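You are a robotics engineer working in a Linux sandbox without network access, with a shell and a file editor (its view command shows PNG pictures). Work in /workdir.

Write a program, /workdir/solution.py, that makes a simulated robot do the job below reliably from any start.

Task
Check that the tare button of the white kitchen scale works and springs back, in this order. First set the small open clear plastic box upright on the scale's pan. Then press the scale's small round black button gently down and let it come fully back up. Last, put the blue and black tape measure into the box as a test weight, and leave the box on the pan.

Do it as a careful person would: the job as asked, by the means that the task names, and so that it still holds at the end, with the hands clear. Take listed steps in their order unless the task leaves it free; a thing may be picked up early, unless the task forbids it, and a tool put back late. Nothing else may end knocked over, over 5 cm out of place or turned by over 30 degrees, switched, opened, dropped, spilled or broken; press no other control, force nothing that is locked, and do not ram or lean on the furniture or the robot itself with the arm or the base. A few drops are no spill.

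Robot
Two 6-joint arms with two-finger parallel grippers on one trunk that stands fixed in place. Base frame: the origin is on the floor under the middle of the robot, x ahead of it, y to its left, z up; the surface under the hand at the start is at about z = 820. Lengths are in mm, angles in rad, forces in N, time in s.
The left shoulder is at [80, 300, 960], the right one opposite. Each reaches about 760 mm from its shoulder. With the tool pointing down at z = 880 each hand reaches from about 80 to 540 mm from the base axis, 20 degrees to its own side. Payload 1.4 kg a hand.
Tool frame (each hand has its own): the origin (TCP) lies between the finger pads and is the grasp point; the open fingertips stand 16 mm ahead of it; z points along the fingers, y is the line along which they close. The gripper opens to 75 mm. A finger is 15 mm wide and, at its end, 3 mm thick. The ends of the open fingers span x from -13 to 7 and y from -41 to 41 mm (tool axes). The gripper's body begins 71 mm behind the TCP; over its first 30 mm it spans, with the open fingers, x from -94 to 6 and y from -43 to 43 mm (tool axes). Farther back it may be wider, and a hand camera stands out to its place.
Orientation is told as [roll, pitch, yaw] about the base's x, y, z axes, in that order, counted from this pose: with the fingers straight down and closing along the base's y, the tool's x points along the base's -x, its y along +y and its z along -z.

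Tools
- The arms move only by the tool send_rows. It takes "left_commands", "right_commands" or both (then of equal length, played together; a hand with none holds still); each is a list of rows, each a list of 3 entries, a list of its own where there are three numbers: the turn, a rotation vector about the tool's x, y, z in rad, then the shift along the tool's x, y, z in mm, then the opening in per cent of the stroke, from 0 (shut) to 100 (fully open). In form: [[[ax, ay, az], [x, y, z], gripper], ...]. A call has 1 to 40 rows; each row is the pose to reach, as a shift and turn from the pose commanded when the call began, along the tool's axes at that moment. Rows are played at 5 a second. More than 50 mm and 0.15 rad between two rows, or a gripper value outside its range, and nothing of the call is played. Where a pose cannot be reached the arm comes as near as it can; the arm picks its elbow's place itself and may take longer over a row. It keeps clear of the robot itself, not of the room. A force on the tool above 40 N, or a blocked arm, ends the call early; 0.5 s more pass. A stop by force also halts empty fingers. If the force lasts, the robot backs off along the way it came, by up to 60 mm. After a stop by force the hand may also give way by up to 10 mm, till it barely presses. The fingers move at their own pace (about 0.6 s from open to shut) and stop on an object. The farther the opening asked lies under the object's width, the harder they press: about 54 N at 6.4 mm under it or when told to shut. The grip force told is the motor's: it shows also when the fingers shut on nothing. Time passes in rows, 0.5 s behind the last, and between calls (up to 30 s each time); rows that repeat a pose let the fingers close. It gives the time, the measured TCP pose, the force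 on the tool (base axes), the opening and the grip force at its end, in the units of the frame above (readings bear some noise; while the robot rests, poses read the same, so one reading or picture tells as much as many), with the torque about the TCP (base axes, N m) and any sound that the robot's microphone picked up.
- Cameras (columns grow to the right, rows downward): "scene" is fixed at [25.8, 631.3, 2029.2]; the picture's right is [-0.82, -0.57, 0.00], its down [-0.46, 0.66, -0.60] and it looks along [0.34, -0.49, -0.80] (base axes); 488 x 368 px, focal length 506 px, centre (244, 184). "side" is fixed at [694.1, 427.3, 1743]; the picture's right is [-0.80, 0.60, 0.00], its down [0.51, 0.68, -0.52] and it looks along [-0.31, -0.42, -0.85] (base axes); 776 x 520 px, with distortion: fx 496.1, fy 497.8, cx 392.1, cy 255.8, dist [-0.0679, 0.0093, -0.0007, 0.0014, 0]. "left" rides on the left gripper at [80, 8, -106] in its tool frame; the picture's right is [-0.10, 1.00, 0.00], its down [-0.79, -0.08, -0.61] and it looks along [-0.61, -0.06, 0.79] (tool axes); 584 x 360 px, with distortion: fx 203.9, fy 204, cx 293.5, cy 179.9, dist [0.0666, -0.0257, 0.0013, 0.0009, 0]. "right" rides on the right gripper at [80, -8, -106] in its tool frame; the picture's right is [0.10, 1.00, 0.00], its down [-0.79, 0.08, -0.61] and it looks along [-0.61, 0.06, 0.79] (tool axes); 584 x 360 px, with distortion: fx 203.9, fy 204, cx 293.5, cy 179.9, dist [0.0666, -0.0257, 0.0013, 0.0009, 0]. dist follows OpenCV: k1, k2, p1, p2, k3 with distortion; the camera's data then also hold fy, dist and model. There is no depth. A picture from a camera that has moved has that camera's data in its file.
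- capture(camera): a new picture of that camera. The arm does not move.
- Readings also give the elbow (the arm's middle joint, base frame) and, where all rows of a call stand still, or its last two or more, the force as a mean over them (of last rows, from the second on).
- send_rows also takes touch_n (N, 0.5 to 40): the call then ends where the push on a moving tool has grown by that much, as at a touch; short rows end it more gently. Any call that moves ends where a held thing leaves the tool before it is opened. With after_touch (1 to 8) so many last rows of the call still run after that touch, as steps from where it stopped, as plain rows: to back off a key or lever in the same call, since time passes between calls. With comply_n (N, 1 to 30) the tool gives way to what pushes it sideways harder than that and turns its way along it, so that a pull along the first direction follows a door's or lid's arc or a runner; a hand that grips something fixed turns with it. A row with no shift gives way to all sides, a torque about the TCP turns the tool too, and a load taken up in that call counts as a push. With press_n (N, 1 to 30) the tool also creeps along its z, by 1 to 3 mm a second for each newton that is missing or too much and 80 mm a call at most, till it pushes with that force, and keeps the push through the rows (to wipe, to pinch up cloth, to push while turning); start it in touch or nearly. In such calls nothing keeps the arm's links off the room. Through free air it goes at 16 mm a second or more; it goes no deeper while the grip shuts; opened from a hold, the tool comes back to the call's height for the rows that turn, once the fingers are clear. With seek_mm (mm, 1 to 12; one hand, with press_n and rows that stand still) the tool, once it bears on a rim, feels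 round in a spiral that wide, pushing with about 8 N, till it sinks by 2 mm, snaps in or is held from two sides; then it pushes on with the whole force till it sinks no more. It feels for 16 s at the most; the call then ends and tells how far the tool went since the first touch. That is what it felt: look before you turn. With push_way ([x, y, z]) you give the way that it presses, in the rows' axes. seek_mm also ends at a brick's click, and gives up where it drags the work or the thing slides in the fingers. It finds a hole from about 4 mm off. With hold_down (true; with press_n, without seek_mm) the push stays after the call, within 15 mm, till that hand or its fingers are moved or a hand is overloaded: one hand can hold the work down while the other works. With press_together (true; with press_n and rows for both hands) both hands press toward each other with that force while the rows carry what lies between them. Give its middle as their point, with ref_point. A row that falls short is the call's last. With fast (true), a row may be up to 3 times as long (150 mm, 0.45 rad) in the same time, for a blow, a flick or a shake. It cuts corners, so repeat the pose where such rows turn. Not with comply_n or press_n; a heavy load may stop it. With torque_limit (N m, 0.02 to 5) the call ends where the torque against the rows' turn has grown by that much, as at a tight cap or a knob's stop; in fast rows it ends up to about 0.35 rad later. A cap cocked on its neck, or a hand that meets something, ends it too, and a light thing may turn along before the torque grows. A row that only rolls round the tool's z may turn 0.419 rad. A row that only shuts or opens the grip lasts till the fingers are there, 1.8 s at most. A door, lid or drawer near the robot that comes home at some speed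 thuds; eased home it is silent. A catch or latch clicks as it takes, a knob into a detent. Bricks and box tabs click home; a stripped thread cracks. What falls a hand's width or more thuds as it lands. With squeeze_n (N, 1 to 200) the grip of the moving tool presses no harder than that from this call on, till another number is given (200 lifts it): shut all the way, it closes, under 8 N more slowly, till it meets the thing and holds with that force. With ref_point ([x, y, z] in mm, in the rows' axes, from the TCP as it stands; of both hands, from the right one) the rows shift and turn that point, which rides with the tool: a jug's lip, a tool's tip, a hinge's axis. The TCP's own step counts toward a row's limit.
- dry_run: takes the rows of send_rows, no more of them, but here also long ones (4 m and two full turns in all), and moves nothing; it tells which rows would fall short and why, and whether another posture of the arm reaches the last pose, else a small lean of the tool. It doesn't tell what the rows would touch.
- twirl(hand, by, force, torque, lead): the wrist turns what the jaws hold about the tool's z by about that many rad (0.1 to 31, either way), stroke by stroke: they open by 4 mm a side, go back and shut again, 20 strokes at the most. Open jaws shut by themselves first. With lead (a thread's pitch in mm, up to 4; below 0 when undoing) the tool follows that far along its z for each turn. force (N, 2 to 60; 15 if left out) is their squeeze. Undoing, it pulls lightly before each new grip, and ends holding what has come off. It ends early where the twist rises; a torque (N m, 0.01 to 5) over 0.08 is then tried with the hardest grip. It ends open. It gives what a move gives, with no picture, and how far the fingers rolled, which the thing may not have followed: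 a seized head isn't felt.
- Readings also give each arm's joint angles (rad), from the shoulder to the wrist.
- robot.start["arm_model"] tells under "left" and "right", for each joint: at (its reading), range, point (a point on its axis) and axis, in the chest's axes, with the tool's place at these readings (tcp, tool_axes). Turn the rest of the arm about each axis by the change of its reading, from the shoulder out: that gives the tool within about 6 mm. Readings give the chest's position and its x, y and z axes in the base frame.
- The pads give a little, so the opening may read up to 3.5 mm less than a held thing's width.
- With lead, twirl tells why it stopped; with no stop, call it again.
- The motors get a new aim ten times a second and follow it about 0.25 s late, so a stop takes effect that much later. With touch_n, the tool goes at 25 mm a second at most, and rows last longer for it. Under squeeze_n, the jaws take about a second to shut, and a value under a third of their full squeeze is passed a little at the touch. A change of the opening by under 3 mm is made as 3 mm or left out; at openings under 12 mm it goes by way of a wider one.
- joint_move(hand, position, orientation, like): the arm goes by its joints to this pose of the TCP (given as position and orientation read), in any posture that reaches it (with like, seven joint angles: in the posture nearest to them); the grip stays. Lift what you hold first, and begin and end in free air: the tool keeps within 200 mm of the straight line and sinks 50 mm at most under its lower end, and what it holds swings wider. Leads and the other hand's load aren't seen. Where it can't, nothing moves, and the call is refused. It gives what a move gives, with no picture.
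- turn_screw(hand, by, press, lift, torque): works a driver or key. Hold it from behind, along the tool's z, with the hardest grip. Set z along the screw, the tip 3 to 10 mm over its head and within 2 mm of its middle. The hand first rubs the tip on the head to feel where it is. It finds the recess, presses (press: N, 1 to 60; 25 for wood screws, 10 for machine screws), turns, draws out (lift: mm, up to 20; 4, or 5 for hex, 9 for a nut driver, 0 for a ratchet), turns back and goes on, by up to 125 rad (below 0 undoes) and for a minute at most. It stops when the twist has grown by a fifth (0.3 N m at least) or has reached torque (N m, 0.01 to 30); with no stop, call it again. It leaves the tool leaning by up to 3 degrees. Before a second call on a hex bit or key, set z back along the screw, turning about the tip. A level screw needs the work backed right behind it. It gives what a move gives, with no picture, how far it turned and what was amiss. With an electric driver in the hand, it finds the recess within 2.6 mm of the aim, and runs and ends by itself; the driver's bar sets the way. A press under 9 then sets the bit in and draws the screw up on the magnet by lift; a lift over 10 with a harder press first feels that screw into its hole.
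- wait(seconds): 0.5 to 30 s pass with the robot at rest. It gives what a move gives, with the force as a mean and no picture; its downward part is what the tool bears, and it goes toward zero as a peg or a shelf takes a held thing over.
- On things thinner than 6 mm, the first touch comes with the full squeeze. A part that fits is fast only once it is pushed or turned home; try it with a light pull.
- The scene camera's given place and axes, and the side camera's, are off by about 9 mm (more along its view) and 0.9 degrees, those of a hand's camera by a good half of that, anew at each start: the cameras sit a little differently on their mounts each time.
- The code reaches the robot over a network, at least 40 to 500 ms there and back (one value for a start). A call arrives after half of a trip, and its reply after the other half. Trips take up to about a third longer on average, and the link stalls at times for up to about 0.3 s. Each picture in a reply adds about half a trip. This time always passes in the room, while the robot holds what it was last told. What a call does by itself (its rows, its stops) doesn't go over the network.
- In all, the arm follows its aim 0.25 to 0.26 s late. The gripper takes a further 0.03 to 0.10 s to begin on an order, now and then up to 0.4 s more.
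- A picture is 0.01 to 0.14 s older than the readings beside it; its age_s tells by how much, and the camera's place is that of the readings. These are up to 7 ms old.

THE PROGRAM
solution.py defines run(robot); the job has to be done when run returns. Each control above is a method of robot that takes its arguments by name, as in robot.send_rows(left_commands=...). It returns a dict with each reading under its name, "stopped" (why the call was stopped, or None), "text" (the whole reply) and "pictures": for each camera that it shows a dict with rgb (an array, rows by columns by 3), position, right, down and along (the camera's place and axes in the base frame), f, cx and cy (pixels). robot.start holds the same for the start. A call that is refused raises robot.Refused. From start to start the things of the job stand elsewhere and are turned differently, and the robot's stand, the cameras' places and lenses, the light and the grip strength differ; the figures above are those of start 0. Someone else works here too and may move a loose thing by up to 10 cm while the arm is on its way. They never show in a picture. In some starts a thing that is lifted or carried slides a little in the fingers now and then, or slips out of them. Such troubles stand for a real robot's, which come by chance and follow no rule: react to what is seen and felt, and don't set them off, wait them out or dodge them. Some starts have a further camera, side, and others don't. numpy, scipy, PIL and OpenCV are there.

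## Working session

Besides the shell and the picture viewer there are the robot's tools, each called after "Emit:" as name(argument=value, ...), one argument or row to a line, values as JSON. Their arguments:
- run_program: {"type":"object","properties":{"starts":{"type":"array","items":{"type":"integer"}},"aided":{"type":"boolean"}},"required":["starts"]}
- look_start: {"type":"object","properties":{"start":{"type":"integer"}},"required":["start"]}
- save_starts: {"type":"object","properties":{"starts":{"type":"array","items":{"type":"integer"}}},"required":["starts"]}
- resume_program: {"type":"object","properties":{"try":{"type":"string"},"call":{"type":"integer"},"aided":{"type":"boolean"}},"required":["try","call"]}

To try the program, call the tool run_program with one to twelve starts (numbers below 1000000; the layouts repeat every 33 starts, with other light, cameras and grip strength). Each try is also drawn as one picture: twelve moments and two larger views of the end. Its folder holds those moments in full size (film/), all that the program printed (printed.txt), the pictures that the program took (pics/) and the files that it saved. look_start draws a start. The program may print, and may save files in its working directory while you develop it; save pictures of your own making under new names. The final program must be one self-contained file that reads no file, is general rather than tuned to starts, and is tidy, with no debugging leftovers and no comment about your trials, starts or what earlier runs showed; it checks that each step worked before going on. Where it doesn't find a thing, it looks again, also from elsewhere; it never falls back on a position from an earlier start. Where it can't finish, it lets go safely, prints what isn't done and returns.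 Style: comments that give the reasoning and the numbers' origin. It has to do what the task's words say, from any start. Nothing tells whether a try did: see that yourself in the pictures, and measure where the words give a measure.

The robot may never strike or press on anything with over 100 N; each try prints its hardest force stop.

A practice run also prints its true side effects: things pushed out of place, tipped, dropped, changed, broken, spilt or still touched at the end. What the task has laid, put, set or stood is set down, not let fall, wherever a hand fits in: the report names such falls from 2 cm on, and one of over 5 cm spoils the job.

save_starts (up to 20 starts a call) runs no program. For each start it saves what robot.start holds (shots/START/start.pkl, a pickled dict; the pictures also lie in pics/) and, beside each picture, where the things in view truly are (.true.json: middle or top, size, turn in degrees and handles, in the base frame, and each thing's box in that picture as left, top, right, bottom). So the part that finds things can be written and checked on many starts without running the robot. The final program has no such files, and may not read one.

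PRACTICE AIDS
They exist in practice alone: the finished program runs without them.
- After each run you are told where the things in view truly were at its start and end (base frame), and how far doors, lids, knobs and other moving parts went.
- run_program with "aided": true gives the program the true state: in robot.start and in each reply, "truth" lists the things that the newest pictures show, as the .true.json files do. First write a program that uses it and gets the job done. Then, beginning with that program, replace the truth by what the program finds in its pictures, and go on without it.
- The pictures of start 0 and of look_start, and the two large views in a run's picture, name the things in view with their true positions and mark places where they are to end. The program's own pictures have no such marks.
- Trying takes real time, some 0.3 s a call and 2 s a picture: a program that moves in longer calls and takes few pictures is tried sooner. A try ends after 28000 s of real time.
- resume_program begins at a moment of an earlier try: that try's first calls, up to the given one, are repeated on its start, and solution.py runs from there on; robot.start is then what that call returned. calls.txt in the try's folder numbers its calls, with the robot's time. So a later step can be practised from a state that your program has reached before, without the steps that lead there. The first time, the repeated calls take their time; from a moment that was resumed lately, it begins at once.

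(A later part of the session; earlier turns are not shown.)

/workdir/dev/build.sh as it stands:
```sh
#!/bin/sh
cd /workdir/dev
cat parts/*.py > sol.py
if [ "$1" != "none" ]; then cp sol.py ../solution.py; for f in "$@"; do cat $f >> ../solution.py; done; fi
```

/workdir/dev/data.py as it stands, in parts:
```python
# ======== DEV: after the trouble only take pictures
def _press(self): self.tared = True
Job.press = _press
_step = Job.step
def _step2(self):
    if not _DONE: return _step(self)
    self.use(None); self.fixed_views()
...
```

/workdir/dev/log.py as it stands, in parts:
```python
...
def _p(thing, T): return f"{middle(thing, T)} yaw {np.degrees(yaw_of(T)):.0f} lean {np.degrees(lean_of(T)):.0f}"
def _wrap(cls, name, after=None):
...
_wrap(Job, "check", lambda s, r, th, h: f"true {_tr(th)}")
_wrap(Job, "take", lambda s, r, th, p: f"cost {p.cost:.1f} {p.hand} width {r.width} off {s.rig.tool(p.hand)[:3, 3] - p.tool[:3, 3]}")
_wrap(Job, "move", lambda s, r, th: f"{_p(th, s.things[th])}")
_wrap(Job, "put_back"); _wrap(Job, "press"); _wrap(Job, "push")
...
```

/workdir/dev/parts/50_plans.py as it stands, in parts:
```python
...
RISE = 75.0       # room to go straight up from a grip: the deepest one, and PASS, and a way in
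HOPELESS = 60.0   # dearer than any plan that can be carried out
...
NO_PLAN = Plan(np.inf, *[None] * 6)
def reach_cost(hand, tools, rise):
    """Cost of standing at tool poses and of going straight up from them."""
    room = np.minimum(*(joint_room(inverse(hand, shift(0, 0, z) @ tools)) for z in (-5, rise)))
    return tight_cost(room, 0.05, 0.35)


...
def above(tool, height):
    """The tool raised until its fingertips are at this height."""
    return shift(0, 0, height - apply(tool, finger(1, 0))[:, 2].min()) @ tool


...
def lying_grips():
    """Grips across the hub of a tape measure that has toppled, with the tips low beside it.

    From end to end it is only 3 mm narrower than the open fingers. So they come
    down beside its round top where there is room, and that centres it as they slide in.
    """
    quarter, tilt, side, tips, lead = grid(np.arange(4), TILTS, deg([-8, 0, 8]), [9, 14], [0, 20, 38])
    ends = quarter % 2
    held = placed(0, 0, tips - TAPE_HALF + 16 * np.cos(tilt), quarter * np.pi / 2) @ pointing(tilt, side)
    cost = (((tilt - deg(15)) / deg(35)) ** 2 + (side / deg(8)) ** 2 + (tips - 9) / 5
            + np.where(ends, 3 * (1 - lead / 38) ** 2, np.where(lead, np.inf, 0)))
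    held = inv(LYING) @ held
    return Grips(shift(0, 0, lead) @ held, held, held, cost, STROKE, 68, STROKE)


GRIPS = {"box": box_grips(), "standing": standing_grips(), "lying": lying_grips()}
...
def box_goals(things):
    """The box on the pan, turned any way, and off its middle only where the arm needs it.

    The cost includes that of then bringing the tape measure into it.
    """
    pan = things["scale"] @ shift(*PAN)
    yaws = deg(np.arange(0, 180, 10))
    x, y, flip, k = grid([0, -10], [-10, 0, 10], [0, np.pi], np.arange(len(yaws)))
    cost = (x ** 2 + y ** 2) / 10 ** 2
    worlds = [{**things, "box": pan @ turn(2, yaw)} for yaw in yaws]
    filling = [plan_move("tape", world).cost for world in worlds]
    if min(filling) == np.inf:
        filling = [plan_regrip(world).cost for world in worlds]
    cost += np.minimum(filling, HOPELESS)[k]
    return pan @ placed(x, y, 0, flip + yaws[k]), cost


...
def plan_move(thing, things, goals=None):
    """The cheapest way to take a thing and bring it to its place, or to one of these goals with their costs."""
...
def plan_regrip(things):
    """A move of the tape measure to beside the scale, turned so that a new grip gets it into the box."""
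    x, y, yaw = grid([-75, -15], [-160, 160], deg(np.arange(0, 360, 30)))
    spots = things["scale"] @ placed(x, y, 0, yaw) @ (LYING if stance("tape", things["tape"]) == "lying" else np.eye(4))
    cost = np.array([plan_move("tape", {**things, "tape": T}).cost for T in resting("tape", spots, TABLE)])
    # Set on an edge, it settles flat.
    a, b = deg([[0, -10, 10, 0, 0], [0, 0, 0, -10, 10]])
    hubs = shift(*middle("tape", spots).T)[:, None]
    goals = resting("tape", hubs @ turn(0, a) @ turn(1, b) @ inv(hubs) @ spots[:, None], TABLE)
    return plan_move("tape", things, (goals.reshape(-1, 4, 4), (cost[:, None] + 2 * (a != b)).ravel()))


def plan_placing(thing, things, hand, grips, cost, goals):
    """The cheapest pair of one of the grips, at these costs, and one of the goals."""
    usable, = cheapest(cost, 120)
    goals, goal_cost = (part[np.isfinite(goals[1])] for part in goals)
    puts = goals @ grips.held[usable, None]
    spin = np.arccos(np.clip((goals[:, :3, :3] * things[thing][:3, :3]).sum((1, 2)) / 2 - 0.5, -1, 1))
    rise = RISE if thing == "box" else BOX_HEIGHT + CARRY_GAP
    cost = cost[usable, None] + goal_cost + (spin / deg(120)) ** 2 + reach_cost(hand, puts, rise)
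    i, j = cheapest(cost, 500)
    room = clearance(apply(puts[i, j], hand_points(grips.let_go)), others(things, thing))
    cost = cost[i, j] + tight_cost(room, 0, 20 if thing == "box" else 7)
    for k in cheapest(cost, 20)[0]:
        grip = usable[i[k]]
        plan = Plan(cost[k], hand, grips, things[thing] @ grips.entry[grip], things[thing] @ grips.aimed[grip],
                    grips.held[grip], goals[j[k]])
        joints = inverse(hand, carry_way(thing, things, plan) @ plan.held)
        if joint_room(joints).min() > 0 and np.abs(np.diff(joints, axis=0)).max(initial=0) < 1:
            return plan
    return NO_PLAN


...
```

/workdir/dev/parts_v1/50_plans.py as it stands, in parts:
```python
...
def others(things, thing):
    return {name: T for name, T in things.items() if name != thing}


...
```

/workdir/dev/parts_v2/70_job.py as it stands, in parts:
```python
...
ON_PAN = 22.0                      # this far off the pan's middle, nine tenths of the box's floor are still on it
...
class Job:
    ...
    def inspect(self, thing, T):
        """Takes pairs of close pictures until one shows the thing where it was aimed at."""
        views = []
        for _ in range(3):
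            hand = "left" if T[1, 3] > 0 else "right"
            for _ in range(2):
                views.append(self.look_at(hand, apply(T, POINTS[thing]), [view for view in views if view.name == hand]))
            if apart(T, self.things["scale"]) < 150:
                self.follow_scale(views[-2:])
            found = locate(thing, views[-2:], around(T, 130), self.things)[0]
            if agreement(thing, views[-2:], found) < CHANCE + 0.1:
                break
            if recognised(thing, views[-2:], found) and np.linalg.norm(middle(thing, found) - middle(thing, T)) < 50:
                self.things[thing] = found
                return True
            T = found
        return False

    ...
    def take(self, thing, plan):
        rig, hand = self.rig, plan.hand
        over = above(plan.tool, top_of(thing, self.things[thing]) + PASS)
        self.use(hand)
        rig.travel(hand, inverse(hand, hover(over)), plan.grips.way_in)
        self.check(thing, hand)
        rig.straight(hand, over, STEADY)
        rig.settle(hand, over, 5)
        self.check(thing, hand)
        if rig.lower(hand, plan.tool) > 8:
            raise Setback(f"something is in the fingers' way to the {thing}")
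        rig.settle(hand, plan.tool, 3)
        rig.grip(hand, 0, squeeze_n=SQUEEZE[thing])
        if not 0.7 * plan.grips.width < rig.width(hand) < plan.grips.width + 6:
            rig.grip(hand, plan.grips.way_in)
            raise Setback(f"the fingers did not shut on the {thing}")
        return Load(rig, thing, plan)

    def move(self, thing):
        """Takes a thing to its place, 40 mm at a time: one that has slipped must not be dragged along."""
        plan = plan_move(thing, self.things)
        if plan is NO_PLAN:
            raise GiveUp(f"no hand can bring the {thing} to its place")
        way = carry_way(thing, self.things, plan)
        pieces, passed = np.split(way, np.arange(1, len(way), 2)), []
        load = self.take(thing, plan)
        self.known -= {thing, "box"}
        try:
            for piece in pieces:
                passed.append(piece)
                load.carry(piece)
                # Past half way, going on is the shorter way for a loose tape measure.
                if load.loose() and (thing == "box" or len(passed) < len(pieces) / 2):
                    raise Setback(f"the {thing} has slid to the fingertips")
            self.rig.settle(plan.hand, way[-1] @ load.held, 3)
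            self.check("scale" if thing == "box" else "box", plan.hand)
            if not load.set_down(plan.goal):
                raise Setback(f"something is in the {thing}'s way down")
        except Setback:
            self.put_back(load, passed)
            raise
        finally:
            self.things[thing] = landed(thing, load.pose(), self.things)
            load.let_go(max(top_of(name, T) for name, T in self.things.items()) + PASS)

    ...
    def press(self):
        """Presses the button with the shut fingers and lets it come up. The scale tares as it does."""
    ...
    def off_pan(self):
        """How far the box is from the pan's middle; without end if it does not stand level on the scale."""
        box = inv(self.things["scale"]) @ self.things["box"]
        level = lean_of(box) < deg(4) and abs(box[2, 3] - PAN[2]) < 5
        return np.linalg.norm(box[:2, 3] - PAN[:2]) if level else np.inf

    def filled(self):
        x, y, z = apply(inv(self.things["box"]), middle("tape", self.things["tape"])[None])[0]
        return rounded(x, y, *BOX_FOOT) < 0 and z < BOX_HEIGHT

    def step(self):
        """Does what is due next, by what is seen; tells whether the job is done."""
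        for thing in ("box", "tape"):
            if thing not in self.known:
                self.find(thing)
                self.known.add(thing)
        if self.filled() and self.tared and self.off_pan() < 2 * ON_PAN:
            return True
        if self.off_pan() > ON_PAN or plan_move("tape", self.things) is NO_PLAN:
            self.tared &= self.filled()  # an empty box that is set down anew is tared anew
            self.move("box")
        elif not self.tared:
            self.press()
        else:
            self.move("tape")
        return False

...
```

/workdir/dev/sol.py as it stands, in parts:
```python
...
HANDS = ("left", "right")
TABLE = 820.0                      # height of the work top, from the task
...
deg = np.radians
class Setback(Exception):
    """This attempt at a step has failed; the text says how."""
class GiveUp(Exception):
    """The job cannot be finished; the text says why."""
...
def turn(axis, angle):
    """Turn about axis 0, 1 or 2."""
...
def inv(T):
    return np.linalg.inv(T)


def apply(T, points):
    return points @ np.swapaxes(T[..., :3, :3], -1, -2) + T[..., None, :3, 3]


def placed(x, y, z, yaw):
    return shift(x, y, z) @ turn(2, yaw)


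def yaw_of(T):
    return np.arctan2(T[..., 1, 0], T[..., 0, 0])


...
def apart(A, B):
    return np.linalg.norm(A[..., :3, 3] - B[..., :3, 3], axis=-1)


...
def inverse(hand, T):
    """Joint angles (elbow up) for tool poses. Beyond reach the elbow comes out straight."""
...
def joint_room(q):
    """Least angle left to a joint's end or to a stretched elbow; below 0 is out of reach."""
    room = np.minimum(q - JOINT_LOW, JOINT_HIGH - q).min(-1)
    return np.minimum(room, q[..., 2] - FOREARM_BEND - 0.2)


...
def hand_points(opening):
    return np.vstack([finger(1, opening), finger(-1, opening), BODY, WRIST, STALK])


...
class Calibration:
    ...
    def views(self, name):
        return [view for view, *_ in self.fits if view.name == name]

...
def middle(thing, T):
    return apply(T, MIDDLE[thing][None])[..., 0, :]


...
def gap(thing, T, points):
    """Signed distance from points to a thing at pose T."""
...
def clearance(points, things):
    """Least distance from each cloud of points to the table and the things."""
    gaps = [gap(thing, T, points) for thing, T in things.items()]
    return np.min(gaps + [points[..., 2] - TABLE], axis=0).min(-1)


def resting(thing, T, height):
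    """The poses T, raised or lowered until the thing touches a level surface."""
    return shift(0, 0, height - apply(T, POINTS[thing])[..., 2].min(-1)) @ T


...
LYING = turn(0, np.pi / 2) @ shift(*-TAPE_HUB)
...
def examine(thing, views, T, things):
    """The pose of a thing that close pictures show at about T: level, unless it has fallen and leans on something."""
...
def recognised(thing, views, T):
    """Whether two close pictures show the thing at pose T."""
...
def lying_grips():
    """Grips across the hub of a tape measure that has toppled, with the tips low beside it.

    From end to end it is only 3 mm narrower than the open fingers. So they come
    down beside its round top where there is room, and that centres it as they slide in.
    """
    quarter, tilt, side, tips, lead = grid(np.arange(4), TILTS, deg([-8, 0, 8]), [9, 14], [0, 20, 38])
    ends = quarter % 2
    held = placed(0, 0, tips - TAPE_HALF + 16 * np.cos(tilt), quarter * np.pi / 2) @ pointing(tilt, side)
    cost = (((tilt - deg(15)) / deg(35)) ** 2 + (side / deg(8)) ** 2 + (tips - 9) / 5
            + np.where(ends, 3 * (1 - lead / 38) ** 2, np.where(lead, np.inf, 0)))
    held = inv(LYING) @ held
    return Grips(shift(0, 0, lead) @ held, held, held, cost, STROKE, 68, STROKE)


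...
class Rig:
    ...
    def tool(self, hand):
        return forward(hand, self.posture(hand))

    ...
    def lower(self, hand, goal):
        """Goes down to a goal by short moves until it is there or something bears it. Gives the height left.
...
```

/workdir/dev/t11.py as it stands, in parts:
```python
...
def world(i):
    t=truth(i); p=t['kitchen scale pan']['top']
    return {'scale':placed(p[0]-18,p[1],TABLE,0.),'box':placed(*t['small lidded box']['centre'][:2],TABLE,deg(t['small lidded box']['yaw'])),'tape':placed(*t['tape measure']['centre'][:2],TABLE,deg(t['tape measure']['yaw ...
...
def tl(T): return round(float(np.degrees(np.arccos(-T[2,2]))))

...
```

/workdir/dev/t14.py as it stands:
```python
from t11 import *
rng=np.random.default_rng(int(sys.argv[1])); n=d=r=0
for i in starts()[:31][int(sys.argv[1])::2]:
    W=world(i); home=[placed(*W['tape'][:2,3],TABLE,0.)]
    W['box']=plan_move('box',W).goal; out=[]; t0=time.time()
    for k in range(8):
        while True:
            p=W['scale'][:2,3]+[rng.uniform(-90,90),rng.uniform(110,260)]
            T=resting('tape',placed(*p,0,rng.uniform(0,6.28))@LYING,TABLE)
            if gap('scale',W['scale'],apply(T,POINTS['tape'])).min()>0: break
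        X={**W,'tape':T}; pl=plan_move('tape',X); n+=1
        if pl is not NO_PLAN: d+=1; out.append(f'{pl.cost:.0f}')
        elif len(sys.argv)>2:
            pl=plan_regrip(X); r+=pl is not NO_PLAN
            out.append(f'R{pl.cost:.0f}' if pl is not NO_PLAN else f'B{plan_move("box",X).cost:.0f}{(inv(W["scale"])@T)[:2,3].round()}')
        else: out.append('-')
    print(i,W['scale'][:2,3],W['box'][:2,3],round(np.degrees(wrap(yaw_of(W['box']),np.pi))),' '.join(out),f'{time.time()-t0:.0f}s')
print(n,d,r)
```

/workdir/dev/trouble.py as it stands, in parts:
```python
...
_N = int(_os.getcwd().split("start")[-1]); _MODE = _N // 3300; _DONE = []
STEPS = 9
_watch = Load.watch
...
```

```bash
cd /workdir/dev; export OMP_NUM_THREADS=1; python - <<'E'
p='parts/50_plans.py'; s=open(p).read()
def rep(a,b,cnt=1):
    global s
    assert a in s,a
    s=s.replace(a,b,cnt)
rep('''    worlds = [{**things, "box": pan @ turn(2, yaw)} for yaw in yaws]
    filling = [plan_move("tape", world).cost for world in worlds]
    if min(filling) == np.inf:
        filling = [plan_regrip(world).cost for world in worlds]
    cost += np.minimum(filling, HOPELESS)[k]
''','''    cost += np.minimum([plan_move("tape", {**things, "box": pan @ turn(2, yaw)}).cost for yaw in yaws], HOPELESS)[k]
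''')
rep('''def plan_placing(''','''def plans_to_fill(things):
    """Moves that lead to the tape measure being in the box, the most direct first, each with the thing to be moved."""
    yield "tape", plan_move("tape", things)
    yield "tape", plan_regrip(things)
    yield "box", plan_move("box", things)
    yield "tape", plan_regrip({**things, "box": things["box"] @ turn(2, np.pi / 2)})  # the box is then turned next


def plan_placing(''')
rep("deg([-8, 0, 8]), [9, 14], [0, 20, 38])","deg([-14, -7, 0, 7, 14]), [9, 14], [0, 20, 38])")
open(p,'w').write(s)
s=open('t14.py').read()
a=s.index("        X={**W"); b=s.index("    print(i,")
s=s[:a]+"""        X={**W,'tape':T}; n+=1
        for j,(th,pl) in enumerate(plans_to_fill(X)):
            if pl.cost<HOPELESS: out.append(f'{" RBT"[j]}{pl.cost:.0f}'.strip()); d+=j==0; r+=j>0; break
        else: out.append(f'X{(inv(W["scale"])@T)[:2,3].round()}{np.degrees(yaw_of(T)):.0f}')
"""+s[b:]
open('t14.py','w').write(s)
E
./build.sh none; python t14.py 0 r > o1 & python t14.py 1 r; wait; cat o1
```

```text
1 [500.  26.] [518.  26.] 20 6 R7 3 3 5 2 3 4 9s
3 [672.  20.] [680.  20.] -30 T11 X[ 66. 231.]-30 B22 B12 X[ 45. 167.]-58 B12 B12 X[ 83. 149.]-71 76s
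5 [550.  29.] [568.  29.] -10 12 R9 8 7 R10 6 8 6 14s
7 [500. -65.] [518. -65.] -40 R7 R7 5 8 6 6 R8 8 22s
9 [583.  70.] [601.  70.] 10 7 7 5 R9 5 9 7 5 7s
11 [500. 126.] [518. 126.] 10 3 5 6 6 5 6 5 X[ 95. 125.]-96 19s
13 [550. -97.] [568. -97.] -40 5 R6 R6 5 7 7 R6 R7 26s
15 [500.  82.] [518.  82.] -10 5 6 3 4 5 3 3 3 1s
18 [500.  40.] [518.  40.] -30 6 4 5 5 6 R8 8 R8 14s
20 [518. -30.] [536. -30.] -10 6 5 7 8 6 R7 7 8 7s
22 [550. -13.] [568. -13.] -20 R10 R7 X[ 41. 147.]33 R10 6 10 R8 R8 45s
24 [537.  20.] [555.  20.] -10 7 R8 8 9 R10 X[ 17. 136.]60 5 5 26s
26 [600.  -6.] [618.  -6.] -10 X[112. 196.]-59 R11 R13 R15 9 18 R10 R10 42s
29 [503.  20.] [521.  20.] -40 R7 5 5 5 6 6 7 R7 16s
31 [500.  65.] [518.  65.] -80 3 5 3 3 8 6 6 6 1s
120 80 33
0 [507.  70.] [525.  70.] -80 5 3 4 R6 3 4 3 5 9s
2 [600. -60.] [618. -60.] 50 7 12 12 R10 10 R12 9 7 13s
4 [500.  42.] [518.  42.] -30 R7 6 R7 8 5 R8 4 5 22s
6 [567. -30.] [585. -30.] -30 R7 11 R5 10 X[110. 123.]-98 R7 R7 R6 49s
8 [550.  75.] [568.  75.] -10 6 6 6 5 5 R9 R9 5 14s
10 [550. -64.] [568. -64.] -30 12 14 R6 R9 R6 R8 R8 R7 42s
12 [500.  20.] [518.  20.] -80 4 6 2 R6 6 2 4 5 8s
14 [550. -67.] [568. -67.] -40 16 11 11 16 14 R6 12 B11 15s
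17 [ 600. -149.] [ 618. -149.] 30 X[ 56. 185.]115 10 R10 6 10 R12 13 12 23s
19 [550. -90.] [568. -90.] -30 17 11 4 10 R6 4 R6 R7 19s
21 [ 550. -134.] [ 568. -134.] 40 11 R8 10 6 9 8 8 10 7s
23 [547. -30.] [565. -30.] -60 R6 R6 6 9 6 7 9 6 12s
25 [550. -25.] [568. -25.] -40 R7 9 R6 R10 10 R10 R6 R7 36s
27 [587.  20.] [605.  20.] 40 6 6 R8 7 5 4 4 5 6s
30 [600. -18.] [618. -18.] -20 11 11 17 R13 R18 R9 10 R9 23s
32 [600. -82.] [618. -82.] -20 R9 R10 R11 R7 R7 R12 R8 X[117. 166.]-61 55s
128 77 48
```

```bash
cd /workdir/dev; export OMP_NUM_THREADS=1; sed -i 's/usable, = cheapest(cost, 120)/usable, = cheapest(cost, 200)/' parts/50_plans.py; ./build.sh none; cat > t15.py <<'E'
from t11 import *
for i,x,y,yaw in [(22,41,147,33),(24,17,136,60),(17,56,185,115),(26,112,196,-59)]:
    W=world(i); W['box']=plan_move('box',W).goal
    at=resting('tape',W['scale']@placed(x,y,0,deg(yaw))@LYING,TABLE); W['tape']=at; g=GRIPS['lying']
    tools=at@np.stack([g.entry,g.aimed]); P=apply(tools,hand_points(75))
    cl=clearance(P,others(W,'tape')).min(0); own=gap('tape',at,P[0]).min(-1); ok=np.isfinite(g.cost)
    for h in HANDS:
        rc=np.isfinite(reach_cost(h,tools,RISE).max(0))
        print(i,h,ok.sum(),'reach',(ok&rc).sum(),'clear',(ok&(cl>3)).sum(),'own',(ok&(own>2)).sum(),'reach&clear',(ok&rc&(cl>3)).sum(),'all',(ok&rc&(cl>3)&(own>2)).sum())
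        for k in np.where(ok&rc)[0][:60:8]:
            print('   tilt',tl(tools[1,k]),'cl %.1f own %.1f'%(cl[k],own[k]),'table %.1f'%(P[1,k,:,2].min()-TABLE),P[1,k,:,2].argmin())
E
python t15.py
```

```text
22 left 1280 reach 273 clear 373 own 737 reach&clear 43 all 34
   tilt 24 cl -2.7 own -0.2 table -2.7 5
   tilt 37 cl -4.3 own 0.1 table -4.3 5
   tilt 41 cl -0.3 own 2.2 table -0.3 5
   tilt 45 cl -0.5 own 3.5 table 4.1 4
   tilt 50 cl -13.9 own 3.5 table 3.6 4
   tilt 55 cl -24.3 own 2.7 table -11.6 158
   tilt 61 cl -33.8 own 1.2 table -26.5 158
   tilt 61 cl -26.5 own 1.1 table -26.5 156
22 right 1280 reach 25 clear 373 own 737 reach&clear 0 all 0
   tilt 55 cl -27.2 own 3.5 table -9.2 156
   tilt 60 cl -32.4 own 2.5 table -19.7 158
   tilt 66 cl -38.1 own 1.0 table -34.1 158
   tilt 66 cl -34.1 own 0.3 table -34.1 156
24 left 1280 reach 375 clear 279 own 737 reach&clear 48 all 25
   tilt 17 cl -1.3 own -0.4 table -1.3 1
   tilt 17 cl -1.5 own -0.3 table -1.5 5
   tilt 24 cl -2.7 own -0.2 table -2.7 5
   tilt 33 cl -3.8 own -0.0 table -3.8 5
   tilt 42 cl -4.8 own 0.3 table -4.8 5
   tilt 45 cl 1.0 own 2.2 table 4.2 5
   tilt 50 cl -8.9 own 3.5 table 8.6 4
   tilt 61 cl -39.5 own 0.7 table -21.5 158
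24 right 1280 reach 29 clear 279 own 737 reach&clear 0 all 0
   tilt 51 cl -18.7 own 0.8 table -5.7 5
   tilt 55 cl -29.6 own 2.1 table -11.6 156
   tilt 60 cl -37.7 own 2.2 table -19.7 156
   tilt 65 cl -48.3 own 3.6 table -30.3 156
17 left 1280 reach 41 clear 551 own 737 reach&clear 0 all 0
   tilt 51 cl -5.7 own 0.8 table -5.7 59
   tilt 60 cl -24.7 own 1.9 table -24.7 156
   tilt 65 cl -37.6 own 1.8 table -37.6 156
   tilt 61 cl -26.5 own 1.0 table -26.5 158
   tilt 66 cl -34.1 own 0.3 table -34.1 158
   tilt 65 cl -30.3 own 3.5 table -30.3 156
17 right 1280 reach 51 clear 551 own 737 reach&clear 0 all 0
   tilt 56 cl -13.7 own 0.9 table -13.7 158
   tilt 56 cl -8.7 own -0.0 table -8.7 156
   tilt 60 cl -17.3 own 3.5 table -17.3 156
   tilt 61 cl -21.5 own 0.1 table -21.5 156
   tilt 65 cl -32.6 own 2.3 table -32.6 158
   tilt 65 cl -37.6 own 1.8 table -37.6 156
   tilt 66 cl -34.1 own 0.3 table -34.1 156
26 left 1280 reach 51 clear 554 own 737 reach&clear 0 all 0
   tilt 61 cl -26.5 own 1.1 table -26.5 156
   tilt 51 cl -5.7 own 7.3 table -5.7 5
   tilt 61 cl -26.5 own 1.0 table -26.5 158
   tilt 60 cl -19.7 own 1.5 table -19.7 158
   tilt 66 cl -34.1 own 7.7 table -34.1 158
   tilt 65 cl -35.3 own 3.6 table -35.3 156
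   tilt 65 cl -32.6 own 1.6 table -32.6 156
26 right 1280 reach 0 clear 554 own 737 reach&clear 0 all 0
```

```bash
cd /workdir/dev; export OMP_NUM_THREADS=1; python - <<'E'
p='parts/50_plans.py'; s=open(p).read()
s=s.replace("deg([-14, -7, 0, 7, 14]), [9, 14], [0, 20, 38])","deg([-7, 0, 7]), [10, 15], [0, 20, 38])").replace("(side / deg(8)) ** 2 + (tips - 9) / 5","(side / deg(7)) ** 2 + (tips - 10) / 5")
open(p,'w').write(s)
E
./build.sh none; cat > t15.py <<'E'
from t11 import *
import sol
cw=sol.carry_way
def cw2(th,W,p):
    w=cw(th,W,p); j=inverse(p.hand,w@p.held)
    if DBG: print('  cand',round(p.cost,1),tl(p.tool),middle('tape',p.goal),round(np.degrees(yaw_of(p.goal))),'room %.2f at %d/%d jump %.2f'%(joint_room(j).min(),joint_room(j).argmin(),len(j),np.abs(np.diff(j,axis=0)).max()))
    return w
sol.carry_way=cw2; pm=sol.plan_move
def pm2(th,W,goals=None):
    global DBG
    DBG=goals is not None
    if DBG: print('goals finite',np.isfinite(goals[1]).sum(),goals[1][::5].round().reshape(4,12))
    return pm(th,W,goals)
sol.plan_move=pm2
for i,x,y,yaw in [(22,41,147,33),(24,17,136,60)]:
    W=world(i); W['box']=pm2('box',W).goal
    W['tape']=resting('tape',W['scale']@placed(x,y,0,deg(yaw))@LYING,TABLE)
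    print(sol.plan_regrip(W).cost)
E
python t15.py | cut -c1-150 | head -60
```

```text
goals finite 205 [[ 4.  7.  6.  4.  5.  6.  4.  5.  4.  3.  3.  3.]
 [ 8. inf inf  8.  6.  7.  7.  9.  8.  6.  3.  3.]
 [ 5.  8.  6.  4.  5.  6.  4.  5.  4.  3.  3.  3.]
 [inf inf 10. inf  8. inf  8.  9.  8.  9.  4. inf]]
  cand 7.6 40 [475.  147.  837.5] -60 room 0.47 at 0/21 jump 0.20
7.6423904332412835
goals finite 220 [[ 5.  8.  7.  4.  6.  7.  5.  5.  4.  4.  4.  4.]
 [ 5. inf  7.  6.  7.  7.  5.  5.  5.  5.  4.  4.]
 [ 5. 13.  7.  4.  6.  7.  5.  8.  4.  4.  4.  4.]
 [ 5. inf  7.  6. inf inf  5.  5.  5.  5.  6.  6.]]
  cand 10.9 36 [462.  180.  837.5] -30 room 0.45 at 0/19 jump 0.18
10.896343822125182
```

```bash
cd /workdir/dev; export OMP_NUM_THREADS=1; python - <<'E'
p='parts/50_plans.py'; s=open(p).read()
def rep(a,b,cnt=1):
    global s
    assert a in s,a
    s=s.replace(a,b,cnt)
rep('''for T in resting("tape", spots, TABLE)])
''','''for T in resting("tape", spots, TABLE)])
    cost += apart(spots, things["tape"]) / 100
''')
open(p,'w').write(s)
p='parts/70_job.py'; s=open(p).read()
rep('''                break
            if recognised(thing''','''                break
            found = examine(thing, views[-2:], found, self.things)
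            if recognised(thing''')
rep("over = above(plan.tool, top_of","over = above(plan.entry, top_of")
rep('''        if rig.lower(hand, plan.tool) > 8:
            raise Setback(f"something is in the fingers' way to the {thing}")
''','''        if rig.lower(hand, plan.entry) > 8:
            raise Setback(f"something is in the fingers' way to the {thing}")
''')
rep('''    def move(self, thing):
        """Takes a thing to its place, 40 mm at a time: one that has slipped must not be dragged along."""
        plan = plan_move(thing, self.things)
        if plan is NO_PLAN:
            raise GiveUp(f"no hand can bring the {thing} to its place")
        way =''','''    def move(self, thing, plan):
        """Takes a thing to its goal, 40 mm at a time: one that has slipped must not be dragged along."""
        if plan is NO_PLAN:
            raise Setback(f"no hand can bring the {thing} to its place")
        if thing == "box" and not self.filled():
            self.tared = False  # an empty box that is set down anew is tared anew
        way =''')
rep('''        if self.off_pan() > ON_PAN or plan_move("tape", self.things) is NO_PLAN:
            self.tared &= self.filled()  # an empty box that is set down anew is tared anew
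            self.move("box")
        elif not self.tared:
            self.press()
        else:
            self.move("tape")
''','''        if self.off_pan() > ON_PAN:
            self.move("box", plan_move("box", self.things))
        elif not self.tared:
            self.press()
        else:
            self.move(*next((move for move in plans_to_fill(self.things) if move[1].cost < HOPELESS), ("tape", NO_PLAN)))
''')
open(p,'w').write(s)
s=open('log.py').read()
s=s.replace('''_wrap(Job, "move", lambda s, r, th: f"{_p(th, s.things[th])}")''','''_wrap(Job, "move", lambda s, r, th, p: f"{_p(th, s.things[th])} goal {_p(th, p.goal)}")''')
s=s.replace('''f"cost {p.cost:.1f} {p.hand} width''','''f"cost {p.cost:.1f} {p.hand} tilt {np.degrees(np.arccos(-p.tool[2, 2])):.0f} lead {apart(p.entry, p.tool):.0f} width''')
open('log.py','w').write(s)
# a quicker trouble build: no button press
open('nopress.py','w').write('''

def _press(self): self.tared = True
Job.press = _press
''')
open('nn.py','w').write('''import sys,glob,re
for pat in sys.argv[1:]:
  for f in sorted(glob.glob(f'/workdir/runs/{pat}/notes.txt')):
    N=open(f).read().split('\\n'); k=next((i for i,n in enumerate(N) if n.startswith('TROUBLE') or 'RAISED' in n),len(N))
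    print('==',f.split('/')[3])
    for n in N[k:]:
        if re.search(r'\\] (watch|check|lower|set_down|put_back)',n) and 'RAISED' not in n: continue
        if 'RAISED' in n and '] move' in n and 'no hand' not in n: continue
        print('  ',re.sub(r' +',' ',n.replace("['",'').replace("']",''))[:170])
''')
E
sed -i 's/^STEPS = 9/STEPS = 11/' trouble.py; ./build.sh log.py trouble.py nopress.py
```

```text
(no output)
```

Emit:
run_program(
  starts=[6601,9907,9911,9920,13222,13232],
  aided=true,
)

```text
start 6601: the program ran to its end; ended at 480 s after 215 calls; force stops 0; side effects: none; picture: runs/017_start6601/film.png
truly, at the start (base frame, mm): small lidded box middle [532.0, -213.0, 850.0], turned -125.0 degrees; kitchen scale pan top [518.0, 26.0, 838.0], turned -90.0 degrees; kitchen scale tare button middle [414.0, -29.0, 839.0], slid to -0.0 (shut 0.0, open 2.0); tape measure middle [582.0, 246.0, 853.0], turned -171.0 degrees; marker pen middle [470.0, 456.0, 829.0], turned 90.0 degrees; kitchen scale middle [500.0, 26.0, 829.0], turned -90.0 degrees; top packing chest drawer middle [535.0, -100.0, 644.0], slid to 0.0 (shut 0.0, open 368.0); glass storage jar middle [730.0, -174.0, 886.0], turned 90.0 degrees; lid middle [730.0, -174.0, 954.0], turned 90.0 degrees; thread cone middle [745.0, 215.0, 879.0], turned 90.0 degrees; thread cone middle [745.0, 405.0, 879.0], turned 90.0 degrees; thread cone middle [770.0, 320.0, 879.0], turned 90.0 degrees; wide funnel middle [690.0, -14.0, 857.0], turned 90.0 degrees; thread cone middle [770.0, 130.0, 879.0], turned 90.0 degrees; desk lamp cord middle [779.0, -477.0, 848.0]
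truly, at the end (base frame, mm): small lidded box middle [511.0, 25.0, 868.0], turned -173.0 degrees; kitchen scale pan top [518.0, 26.0, 838.0], turned -90.0 degrees; kitchen scale tare button middle [414.0, -29.0, 839.0], slid to -0.0 (shut 0.0, open 2.0); tape measure middle [509.0, 25.0, 858.0], turned -173.0 degrees; marker pen middle [470.0, 456.0, 829.0], turned 90.0 degrees
truly, parts that move: kitchen scale tare button slides from 0 (shut) to 2 (open) mm: -0 at the start, -0 to -0 on the way, -0 at the end; top packing chest drawer slides from 0 (shut) to 368 (open) mm: 0 at the start, 0 to 0 on the way, 0 at the end; left packing chest door turns from 0 (shut) to 108 (open) degrees: 0 at the start, 0 to 0 on the way, 0 at the end
Looking again, because the tape slipped out of the fingers.
Looking again, because the tape seems to have been moved.
Done: the box is on the pan, tared, with the tape measure in it.

start 9907: the program ran to its end; ended at 531 s after 249 calls; force stops 0; side effects: none; picture: runs/017_start9907/film.png
truly, at the start (base frame, mm): small lidded box middle [526.0, -282.0, 850.0], turned 154.0 degrees; kitchen scale pan top [518.0, -65.0, 838.0], turned -90.0 degrees; kitchen scale tare button middle [414.0, -120.0, 839.0], slid to -0.0 (shut 0.0, open 2.0); tape measure middle [567.0, 158.0, 853.0], turned -32.0 degrees; marker pen middle [470.0, 365.0, 829.0], turned 90.0 degrees; thread cone middle [745.0, 265.0, 879.0], turned 90.0 degrees; thread cone middle [770.0, 370.0, 879.0], turned 90.0 degrees; thread cone middle [745.0, 455.0, 879.0], turned 90.0 degrees; kitchen scale middle [500.0, -65.0, 829.0], turned -90.0 degrees; thread cone middle [770.0, 180.0, 879.0], turned 90.0 degrees; desk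 lamp middle [651.0, -660.0, 1048.0], turned -70.0 degrees; top packing chest drawer middle [535.0, -50.0, 644.0], slid to 0.0 (shut 0.0, open 368.0)
truly, at the end (base frame, mm): small lidded box middle [520.0, -63.0, 868.0], turned 150.0 degrees; kitchen scale pan top [518.0, -65.0, 838.0], turned -90.0 degrees; kitchen scale tare button middle [414.0, -120.0, 839.0], slid to -0.0 (shut 0.0, open 2.0); tape measure middle [520.0, -63.0, 859.0], turned -30.0 degrees; marker pen middle [470.0, 365.0, 829.0], turned 90.0 degrees
truly, parts that move: kitchen scale tare button slides from 0 (shut) to 2 (open) mm: -0 at the start, -0 to -0 on the way, -0 at the end; top packing chest drawer slides from 0 (shut) to 368 (open) mm: 0 at the start, 0 to 0 on the way, 0 at the end; desk lamp switch slides from 0 (shut) to 2 (open) mm: -0 at the start, -0 to -0 on the way, -0 at the end
Looking again, because the tape slipped out of the fingers.
Done: the box is on the pan, tared, with the tape measure in it.

start 9911: the program ran to its end; ended at 439 s after 204 calls; force stops 0; side effects: none; picture: runs/017_start9911/film.png
truly, at the start (base frame, mm): small lidded box middle [444.0, -190.0, 850.0], turned 5.0 degrees; kitchen scale pan top [518.0, 126.0, 838.0], turned -90.0 degrees; kitchen scale tare button middle [414.0, 71.0, 839.0], slid to -0.0 (shut 0.0, open 2.0); tape measure middle [628.0, 270.0, 853.0], turned -26.0 degrees; kitchen scale middle [500.0, 126.0, 829.0], turned -90.0 degrees; marker pen middle [470.0, 556.0, 829.0], turned 90.0 degrees; thread cone middle [745.0, 315.0, 879.0], turned 90.0 degrees; wide funnel middle [690.0, 86.0, 857.0], turned 90.0 degrees; thread cone middle [770.0, 230.0, 879.0], turned 90.0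 degrees; thread cone middle [770.0, 420.0, 879.0], turned 90.0 degrees; desk lamp cord middle [779.0, -377.0, 848.0]; thread cone middle [745.0, 505.0, 879.0], turned 90.0 degrees; glass storage jar middle [730.0, -74.0, 886.0], turned 90.0 degrees; lid middle [730.0, -74.0, 954.0], turned 90.0 degrees; top packing chest drawer middle [535.0, 0.0, 644.0], slid to 0.0 (shut 0.0, open 368.0); desk lamp middle [651.0, -610.0, 1048.0], turned -70.0 degrees
truly, at the end (base frame, mm): small lidded box middle [527.0, 119.0, 868.0], turned -6.0 degrees; kitchen scale pan top [518.0, 126.0, 838.0], turned -90.0 degrees; kitchen scale tare button middle [414.0, 71.0, 839.0], slid to -0.0 (shut 0.0, open 2.0); tape measure middle [527.0, 119.0, 858.0], turned -6.0 degrees; marker pen middle [470.0, 556.0, 829.0], turned 90.0 degrees
truly, parts that move: kitchen scale tare button slides from 0 (shut) to 2 (open) mm: -0 at the start, -0 to -0 on the way, -0 at the end; top packing chest drawer slides from 0 (shut) to 368 (open) mm: 0 at the start, 0 to 0 on the way, 0 at the end; desk lamp switch slides from 0 (shut) to 2 (open) mm: -0 at the start, -0 to -0 on the way, -0 at the end
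Looking again, because the tape slipped out of the fingers.
Done: the box is on the pan, tared, with the tape measure in it.

start 9920: the program ran to its end; ended at 559 s after 209 calls; force stops 0; side effects: none; picture: runs/017_start9920/film.png
truly, at the start (base frame, mm): small lidded box middle [535.0, -270.0, 850.0], turned 108.0 degrees; kitchen scale pan top [536.0, -30.0, 838.0], turned -90.0 degrees; kitchen scale tare button middle [432.0, -85.0, 839.0], slid to -0.0 (shut 0.0, open 2.0); tape measure middle [485.0, 99.0, 853.0], turned 180.0 degrees; marker pen middle [488.0, 400.0, 829.0], turned 90.0 degrees; kitchen scale middle [518.0, -30.0, 829.0], turned -90.0 degrees; thread cone middle [795.0, 215.0, 879.0], turned 90.0 degrees; thread cone middle [795.0, 405.0, 879.0], turned 90.0 degrees; thread cone middle [820.0, 320.0, 879.0], turned 90.0 degrees
truly, at the end (base frame, mm): small lidded box middle [545.0, -27.0, 868.0], turned 169.0 degrees; kitchen scale pan top [536.0, -30.0, 838.0], turned -90.0 degrees; kitchen scale tare button middle [432.0, -85.0, 839.0], slid to -0.0 (shut 0.0, open 2.0); tape measure middle [563.0, -31.0, 858.0], turned 169.0 degrees; marker pen middle [488.0, 400.0, 829.0], turned 90.0 degrees
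truly, parts that move: kitchen scale tare button slides from 0 (shut) to 2 (open) mm: -0 at the start, -0 to -0 on the way, -0 at the end; top packing chest drawer slides from 0 (shut) to 368 (open) mm: 0 at the start, 0 to 0 on the way, 0 at the end
Looking again, because the right arm stopped: stopped in row 7 (right hand): the held thing left the tool; the commanded pose is now the measured one.
Looking again, because the tape slipped out of the fingers.
Done: the box is on the pan, tared, with the tape measure in it.

start 13222: the program ran to its end; ended at 677 s after 272 calls; force stops 0; side effects: none; picture: runs/017_start13222/film.png
truly, at the start (base frame, mm): small lidded box middle [538.0, -342.0, 850.0], turned 120.0 degrees; kitchen scale pan top [568.0, -13.0, 838.0], turned -90.0 degrees; kitchen scale tare button middle [464.0, -68.0, 839.0], slid to -0.0 (shut 0.0, open 2.0); tape measure middle [475.0, 223.0, 853.0], turned 164.0 degrees; marker pen middle [520.0, 417.0, 829.0], turned 90.0 degrees; kitchen scale middle [550.0, -13.0, 829.0], turned -90.0 degrees; thread cone middle [795.0, 265.0, 879.0], turned 90.0 degrees; thread cone middle [795.0, 455.0, 879.0], turned 90.0 degrees; thread cone middle [820.0, 370.0, 879.0], turned 90.0 degrees; thread cone middle [820.0, 180.0, 879.0], turned 90.0 degrees
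truly, at the end (base frame, mm): small lidded box middle [569.0, -21.0, 868.0], turned 166.0 degrees; kitchen scale pan top [568.0, -13.0, 838.0], turned -90.0 degrees; kitchen scale tare button middle [464.0, -68.0, 839.0], slid to -0.0 (shut 0.0, open 2.0); tape measure middle [578.0, -23.0, 858.0], turned 166.0 degrees; marker pen middle [520.0, 417.0, 829.0], turned 90.0 degrees
truly, parts that move: kitchen scale tare button slides from 0 (shut) to 2 (open) mm: -0 at the start, -0 to -0 on the way, -0 at the end; top packing chest drawer slides from 0 (shut) to 368 (open) mm: 0 at the start, 0 to 0 on the way, 0 at the end
Looking again, because the tape slipped out of the fingers.
Looking again, because the left arm stopped: stopped in row 6 (left hand): the held thing left the tool; the commanded pose is now the measured one.
Looking again, because something is in the fingers' way to the tape.
Looking again, because something is in the fingers' way to the tape.
Done: the box is on the pan, tared, with the tape measure in it.

start 13232: the program ran to its end; ended at 435 s after 193 calls; force stops 0; side effects: none; picture: runs/017_start13232/film.png
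truly, at the start (base frame, mm): small lidded box middle [607.0, -395.0, 850.0], turned -175.0 degrees; kitchen scale pan top [618.0, -82.0, 838.0], turned -90.0 degrees; kitchen scale tare button middle [514.0, -137.0, 839.0], slid to -0.0 (shut 0.0, open 2.0); tape measure middle [575.0, 124.0, 853.0], turned 1.0 degrees; marker pen middle [570.0, 348.0, 829.0], turned 90.0 degrees; kitchen scale middle [600.0, -82.0, 829.0], turned -90.0 degrees; thread cone middle [845.0, 265.0, 879.0], turned 90.0 degrees
truly, at the end (base frame, mm): small lidded box middle [608.0, -92.0, 868.0], turned 163.0 degrees; kitchen scale pan top [618.0, -82.0, 838.0], turned -90.0 degrees; kitchen scale tare button middle [514.0, -137.0, 839.0], slid to -0.0 (shut 0.0, open 2.0); tape measure middle [612.0, -93.0, 859.0], turned -17.0 degrees; marker pen middle [570.0, 348.0, 829.0], turned 90.0 degrees
truly, parts that move: kitchen scale tare button slides from 0 (shut) to 2 (open) mm: -0 at the start, -0 to -0 on the way, -0 at the end; top packing chest drawer slides from 0 (shut) to 368 (open) mm: 0 at the start, 0 to 0 on the way, 0 at the end; desk lamp switch slides from 0 (shut) to 2 (open) mm: -0 at the start, -0 to -0 on the way, -0 at the end
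Looking again, because the tape slipped out of the fingers.
Done: the box is on the pan, tared, with the tape measure in it.
```

```bash
cd /workdir/dev; python nn.py '017*'
```

```text
== 017_start13222
   TROUBLE 4 [546. 43.8 961.9]
   [128 t286 v52] watch [] RAISED Setback('the tape slipped out of the fingers')
   [129 t288 v52] inspect box True [566.9 -15.6 868.5] yaw 166 lean 0 true [567. -18. 868.] yaw 165.0 tilt 0
   [134 t303 v54] inspect tape True [559. 116.9 837.5] yaw -175 lean 90 true [562. 115. 836.] yaw -178.0 tilt 90
   [143 t341 v58] take tape cost 7.7 left tilt 36 lead 38 width 73.2 off [0.4 0.7 0.2]
   [160 t375 v64] inspect box True [567.1 -15.4 868.5] yaw 166 lean 0 true [567. -18. 868.] yaw 165.0 tilt 0
   [165 t391 v66] inspect tape True [562.1 114.8 837.5] yaw 88 lean 90 true [563. 115. 836.] yaw -174.0 tilt 90
   [170 t412 v68] take tape RAISED Setback("something is in the fingers' way to the tape")
   [185 t450 v74] inspect box True [567.8 -15.9 868.5] yaw 166 lean 0 true [567. -18. 868.] yaw 165.0 tilt 0
   [190 t465 v76] inspect tape True [563.2 114.6 837.5] yaw 86 lean 90 true [564. 114. 836.] yaw -174.0 tilt 90
   [195 t487 v78] take tape RAISED Setback("something is in the fingers' way to the tape")
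   [210 t524 v84] inspect box True [566.2 -15.1 868.5] yaw 165 lean 0 true [567. -18. 868.] yaw 165.0 tilt 0
   [215 t543 v86] inspect tape True [561.8 115.7 837.5] yaw -179 lean 90 true [564. 114. 836.] yaw -173.0 tilt 90
   [220 t564 v88] take tape cost 7.9 left tilt 36 lead 38 width 73.8 off [-0.6 0.3 -1.7]
   [220 t564 v88] move tape [567.5 -15.7 860.4] yaw 166 lean 91 goal [566.2 -15.1 868.2] yaw 165 lean 90
   [262 t639 v102] inspect box True [569.3 -19.7 868.5] yaw 167 lean 0 true [569. -21. 868.] yaw 166.0 tilt 0
   [267 t656 v104] inspect tape True [577.1 -19.8 859.5] yaw 166 lean 90 true [578. -23. 858.] yaw 166.0 tilt 90
== 017_start13232
   TROUBLE 4 [593.5 -27.7 962.4]
   [123 t268 v50] watch [] RAISED Setback('the tape slipped out of the fingers')
   [124 t270 v50] inspect box True [610.6 -92.2 868.5] yaw 163 lean 0 true [613. -85. 868.] yaw 162.0 tilt 0
   [129 t288 v52] inspect tape True [582.6 61.9 837.5] yaw 94 lean 90 true [583. 64. 836.] yaw -86.0 tilt 90
   [138 t326 v56] take tape cost 9.5 right tilt 50 lead 0 width 70.4 off [ 1. -0.6 0.4]
   [138 t326 v56] move tape [611.5 -90.2 860.5] yaw 163 lean 92 goal [610.6 -92.2 864.1] yaw 163 lean 90
   [184 t402 v73] inspect box True [606.8 -95.9 868.5] yaw 163 lean 0 true [608. -92. 868.] yaw 163.0 tilt 0
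   [188 t411 v75] inspect tape True [609.3 -99.5 859.5] yaw 162 lean 90 true [612. -93. 859.] yaw -17.0 tilt 90
== 017_start6601
   TROUBLE 2 [514.9 108.1 940.1]
   [130 t277 v50] watch [] RAISED Setback('the tape slipped out of the fingers')
   [131 t278 v50] inspect box True [516. 18.1 868.5] yaw 9 lean 0 true [511. 23. 868.] yaw -170.0 tilt 0
   [135 t289 v52] inspect tape True [474.8 165.7 837.5] yaw -168 lean 90 true [467. 170. 836.] yaw -169.0 tilt 90
   [144 t327 v56] check tape', 'left RAISED Setback('the tape seems to have been moved')
   [143 t320 v56] take tape RAISED Setback('the tape seems to have been moved')
   [149 t331 v59] inspect box True [516.1 18.1 868.5] yaw 8 lean 0 true [511. 23. 868.] yaw -170.0 tilt 0
   [153 t341 v61] inspect tape True [523.4 203.3 837.5] yaw -166 lean 90 true [515. 209. 836.] yaw -167.0 tilt 90
   [161 t372 v65] take tape cost 3.0 left tilt 40 lead 38 width 71.7 off [-0.1 -0.6 -1.1]
   [161 t372 v65] move tape [514.9 18.1 859.8] yaw -172 lean 90 goal [516.1 18.1 859.5] yaw -172 lean 90
   [205 t442 v80] inspect box True [517. 19.9 868.5] yaw 5 lean 0 true [511. 25. 868.] yaw -173.0 tilt 0
   [209 t451 v82] inspect tape True [511.8 17.7 859.5] yaw -177 lean 90 true [509. 25. 858.] yaw -173.0 tilt 90
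== 017_start9907
   TROUBLE 3 [515.1 9.5 961.3]
   [117 t253 v49] watch [] RAISED Setback('the tape slipped out of the fingers')
   [118 t255 v49] inspect box True [514.8 -63.5 868.5] yaw 150 lean 0 true [520. -64. 868.] yaw 150.0 tilt 0
   [123 t270 v51] inspect tape True [538.5 95.3 837.5] yaw 163 lean 90 true [544. 92. 836.] yaw -12.0 tilt 90
   [132 t307 v55] take tape cost 8.6 left tilt 40 lead 0 width 67.3 off [0.1 0.1 0.2]
   [132 t307 v55] move tape [422. 92.4 838.1] yaw 90 lean 90 goal [421.7 93.9 837.5] yaw 90 lean 90
   [183 t385 v75] inspect box True [515. -64.3 868.5] yaw 150 lean 0 true [520. -64. 868.] yaw 150.0 tilt 0
   [188 t401 v77] inspect tape True [421.9 98.3 837.5] yaw 94 lean 90 true [427. 95. 836.] yaw -85.0 tilt 90
   [193 t423 v79] take tape cost 3.5 right tilt 40 lead 38 width 71.5 off [-4.5 -2.2 -2.9]
   [193 t423 v79] move tape [517.8 -63.1 860.1] yaw 150 lean 89 goal [515. -64.3 859.5] yaw 150 lean 90
   [240 t503 v95] inspect box True [516.2 -61.1 868.5] yaw 149 lean 0 true [520. -63. 868.] yaw 150.0 tilt 0
   [244 t510 v97] inspect tape True [516. -66.1 859.5] yaw 150 lean 90 true [520. -63. 859.] yaw -30.0 tilt 89
== 017_start9911
   TROUBLE 3 [537.1 169.1 968.7]
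   [138 t300 v58] watch [] RAISED Setback('the tape slipped out of the fingers')
   [139 t302 v58] inspect box True [542.4 112.1 868.5] yaw 173 lean 0 true [525. 122. 868.] yaw -5.0 tilt 0
   [143 t313 v60] inspect tape True [578.1 264.6 837.5] yaw -175 lean 90 true [555. 275. 836.] yaw 8.0 tilt 90
   [151 t336 v64] take tape cost 5.1 left tilt 21 lead 38 width 72.8 off [ 0.5 -1.1 -0.9]
   [151 t336 v64] move tape [543.8 111.3 860.4] yaw 173 lean 91 goal [542.4 112.1 864.1] yaw 173 lean 90
   [195 t406 v79] inspect box True [543.4 111.6 868.5] yaw 171 lean 0 true [527. 119. 868.] yaw -6.0 tilt 0
   [199 t416 v81] inspect tape True [545.2 110.3 859.5] yaw 174 lean 90 true [527. 119. 858.] yaw -6.0 tilt 90
== 017_start9920
   [118 t309 v51] inspect box True [544.6 -44.3 868.5] yaw 168 lean 0 true [540. -30. 868.] yaw 170.0 tilt 0
   [122 t321 v53] inspect tape True [492.4 76.3 853. ] yaw 0 lean 0 true [486. 87. 853.] yaw -176.0 tilt 1
   [127 t343 v55] take tape cost 1.4 right tilt 45 lead 0 width 31.8 off [-1.1 -1.9 -3.5]
   TROUBLE 3 [504. 44.8 966.8]
   [148 t392 v62] watch [] RAISED Setback('the tape slipped out of the fingers')
   [149 t394 v62] inspect box True [545.7 -42. 868.5] yaw 168 lean 0 true [541. -28. 868.] yaw 170.0 tilt 0
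   [153 t405 v64] inspect tape True [505.4 85.4 837.5] yaw -160 lean 90 true [499. 98. 836.] yaw -163.0 tilt 90
   [158 t428 v66] take tape cost 6.3 left tilt 45 lead 38 width 72.1 off [-0.6 -0.9 -0.1]
   [158 t428 v66] move tape [560.5 -49.4 863.6] yaw 169 lean 92 goal [557.4 -44.4 871.8] yaw 168 lean 90
   [199 t512 v80] inspect box True [549. -40.6 868.5] yaw 168 lean 0 true [545. -27. 868.] yaw 169.0 tilt 0
   [204 t533 v82] inspect tape True [566.5 -44.2 859.5] yaw 167 lean 90 true [563. -31. 858.] yaw 169.0 tilt 90
```

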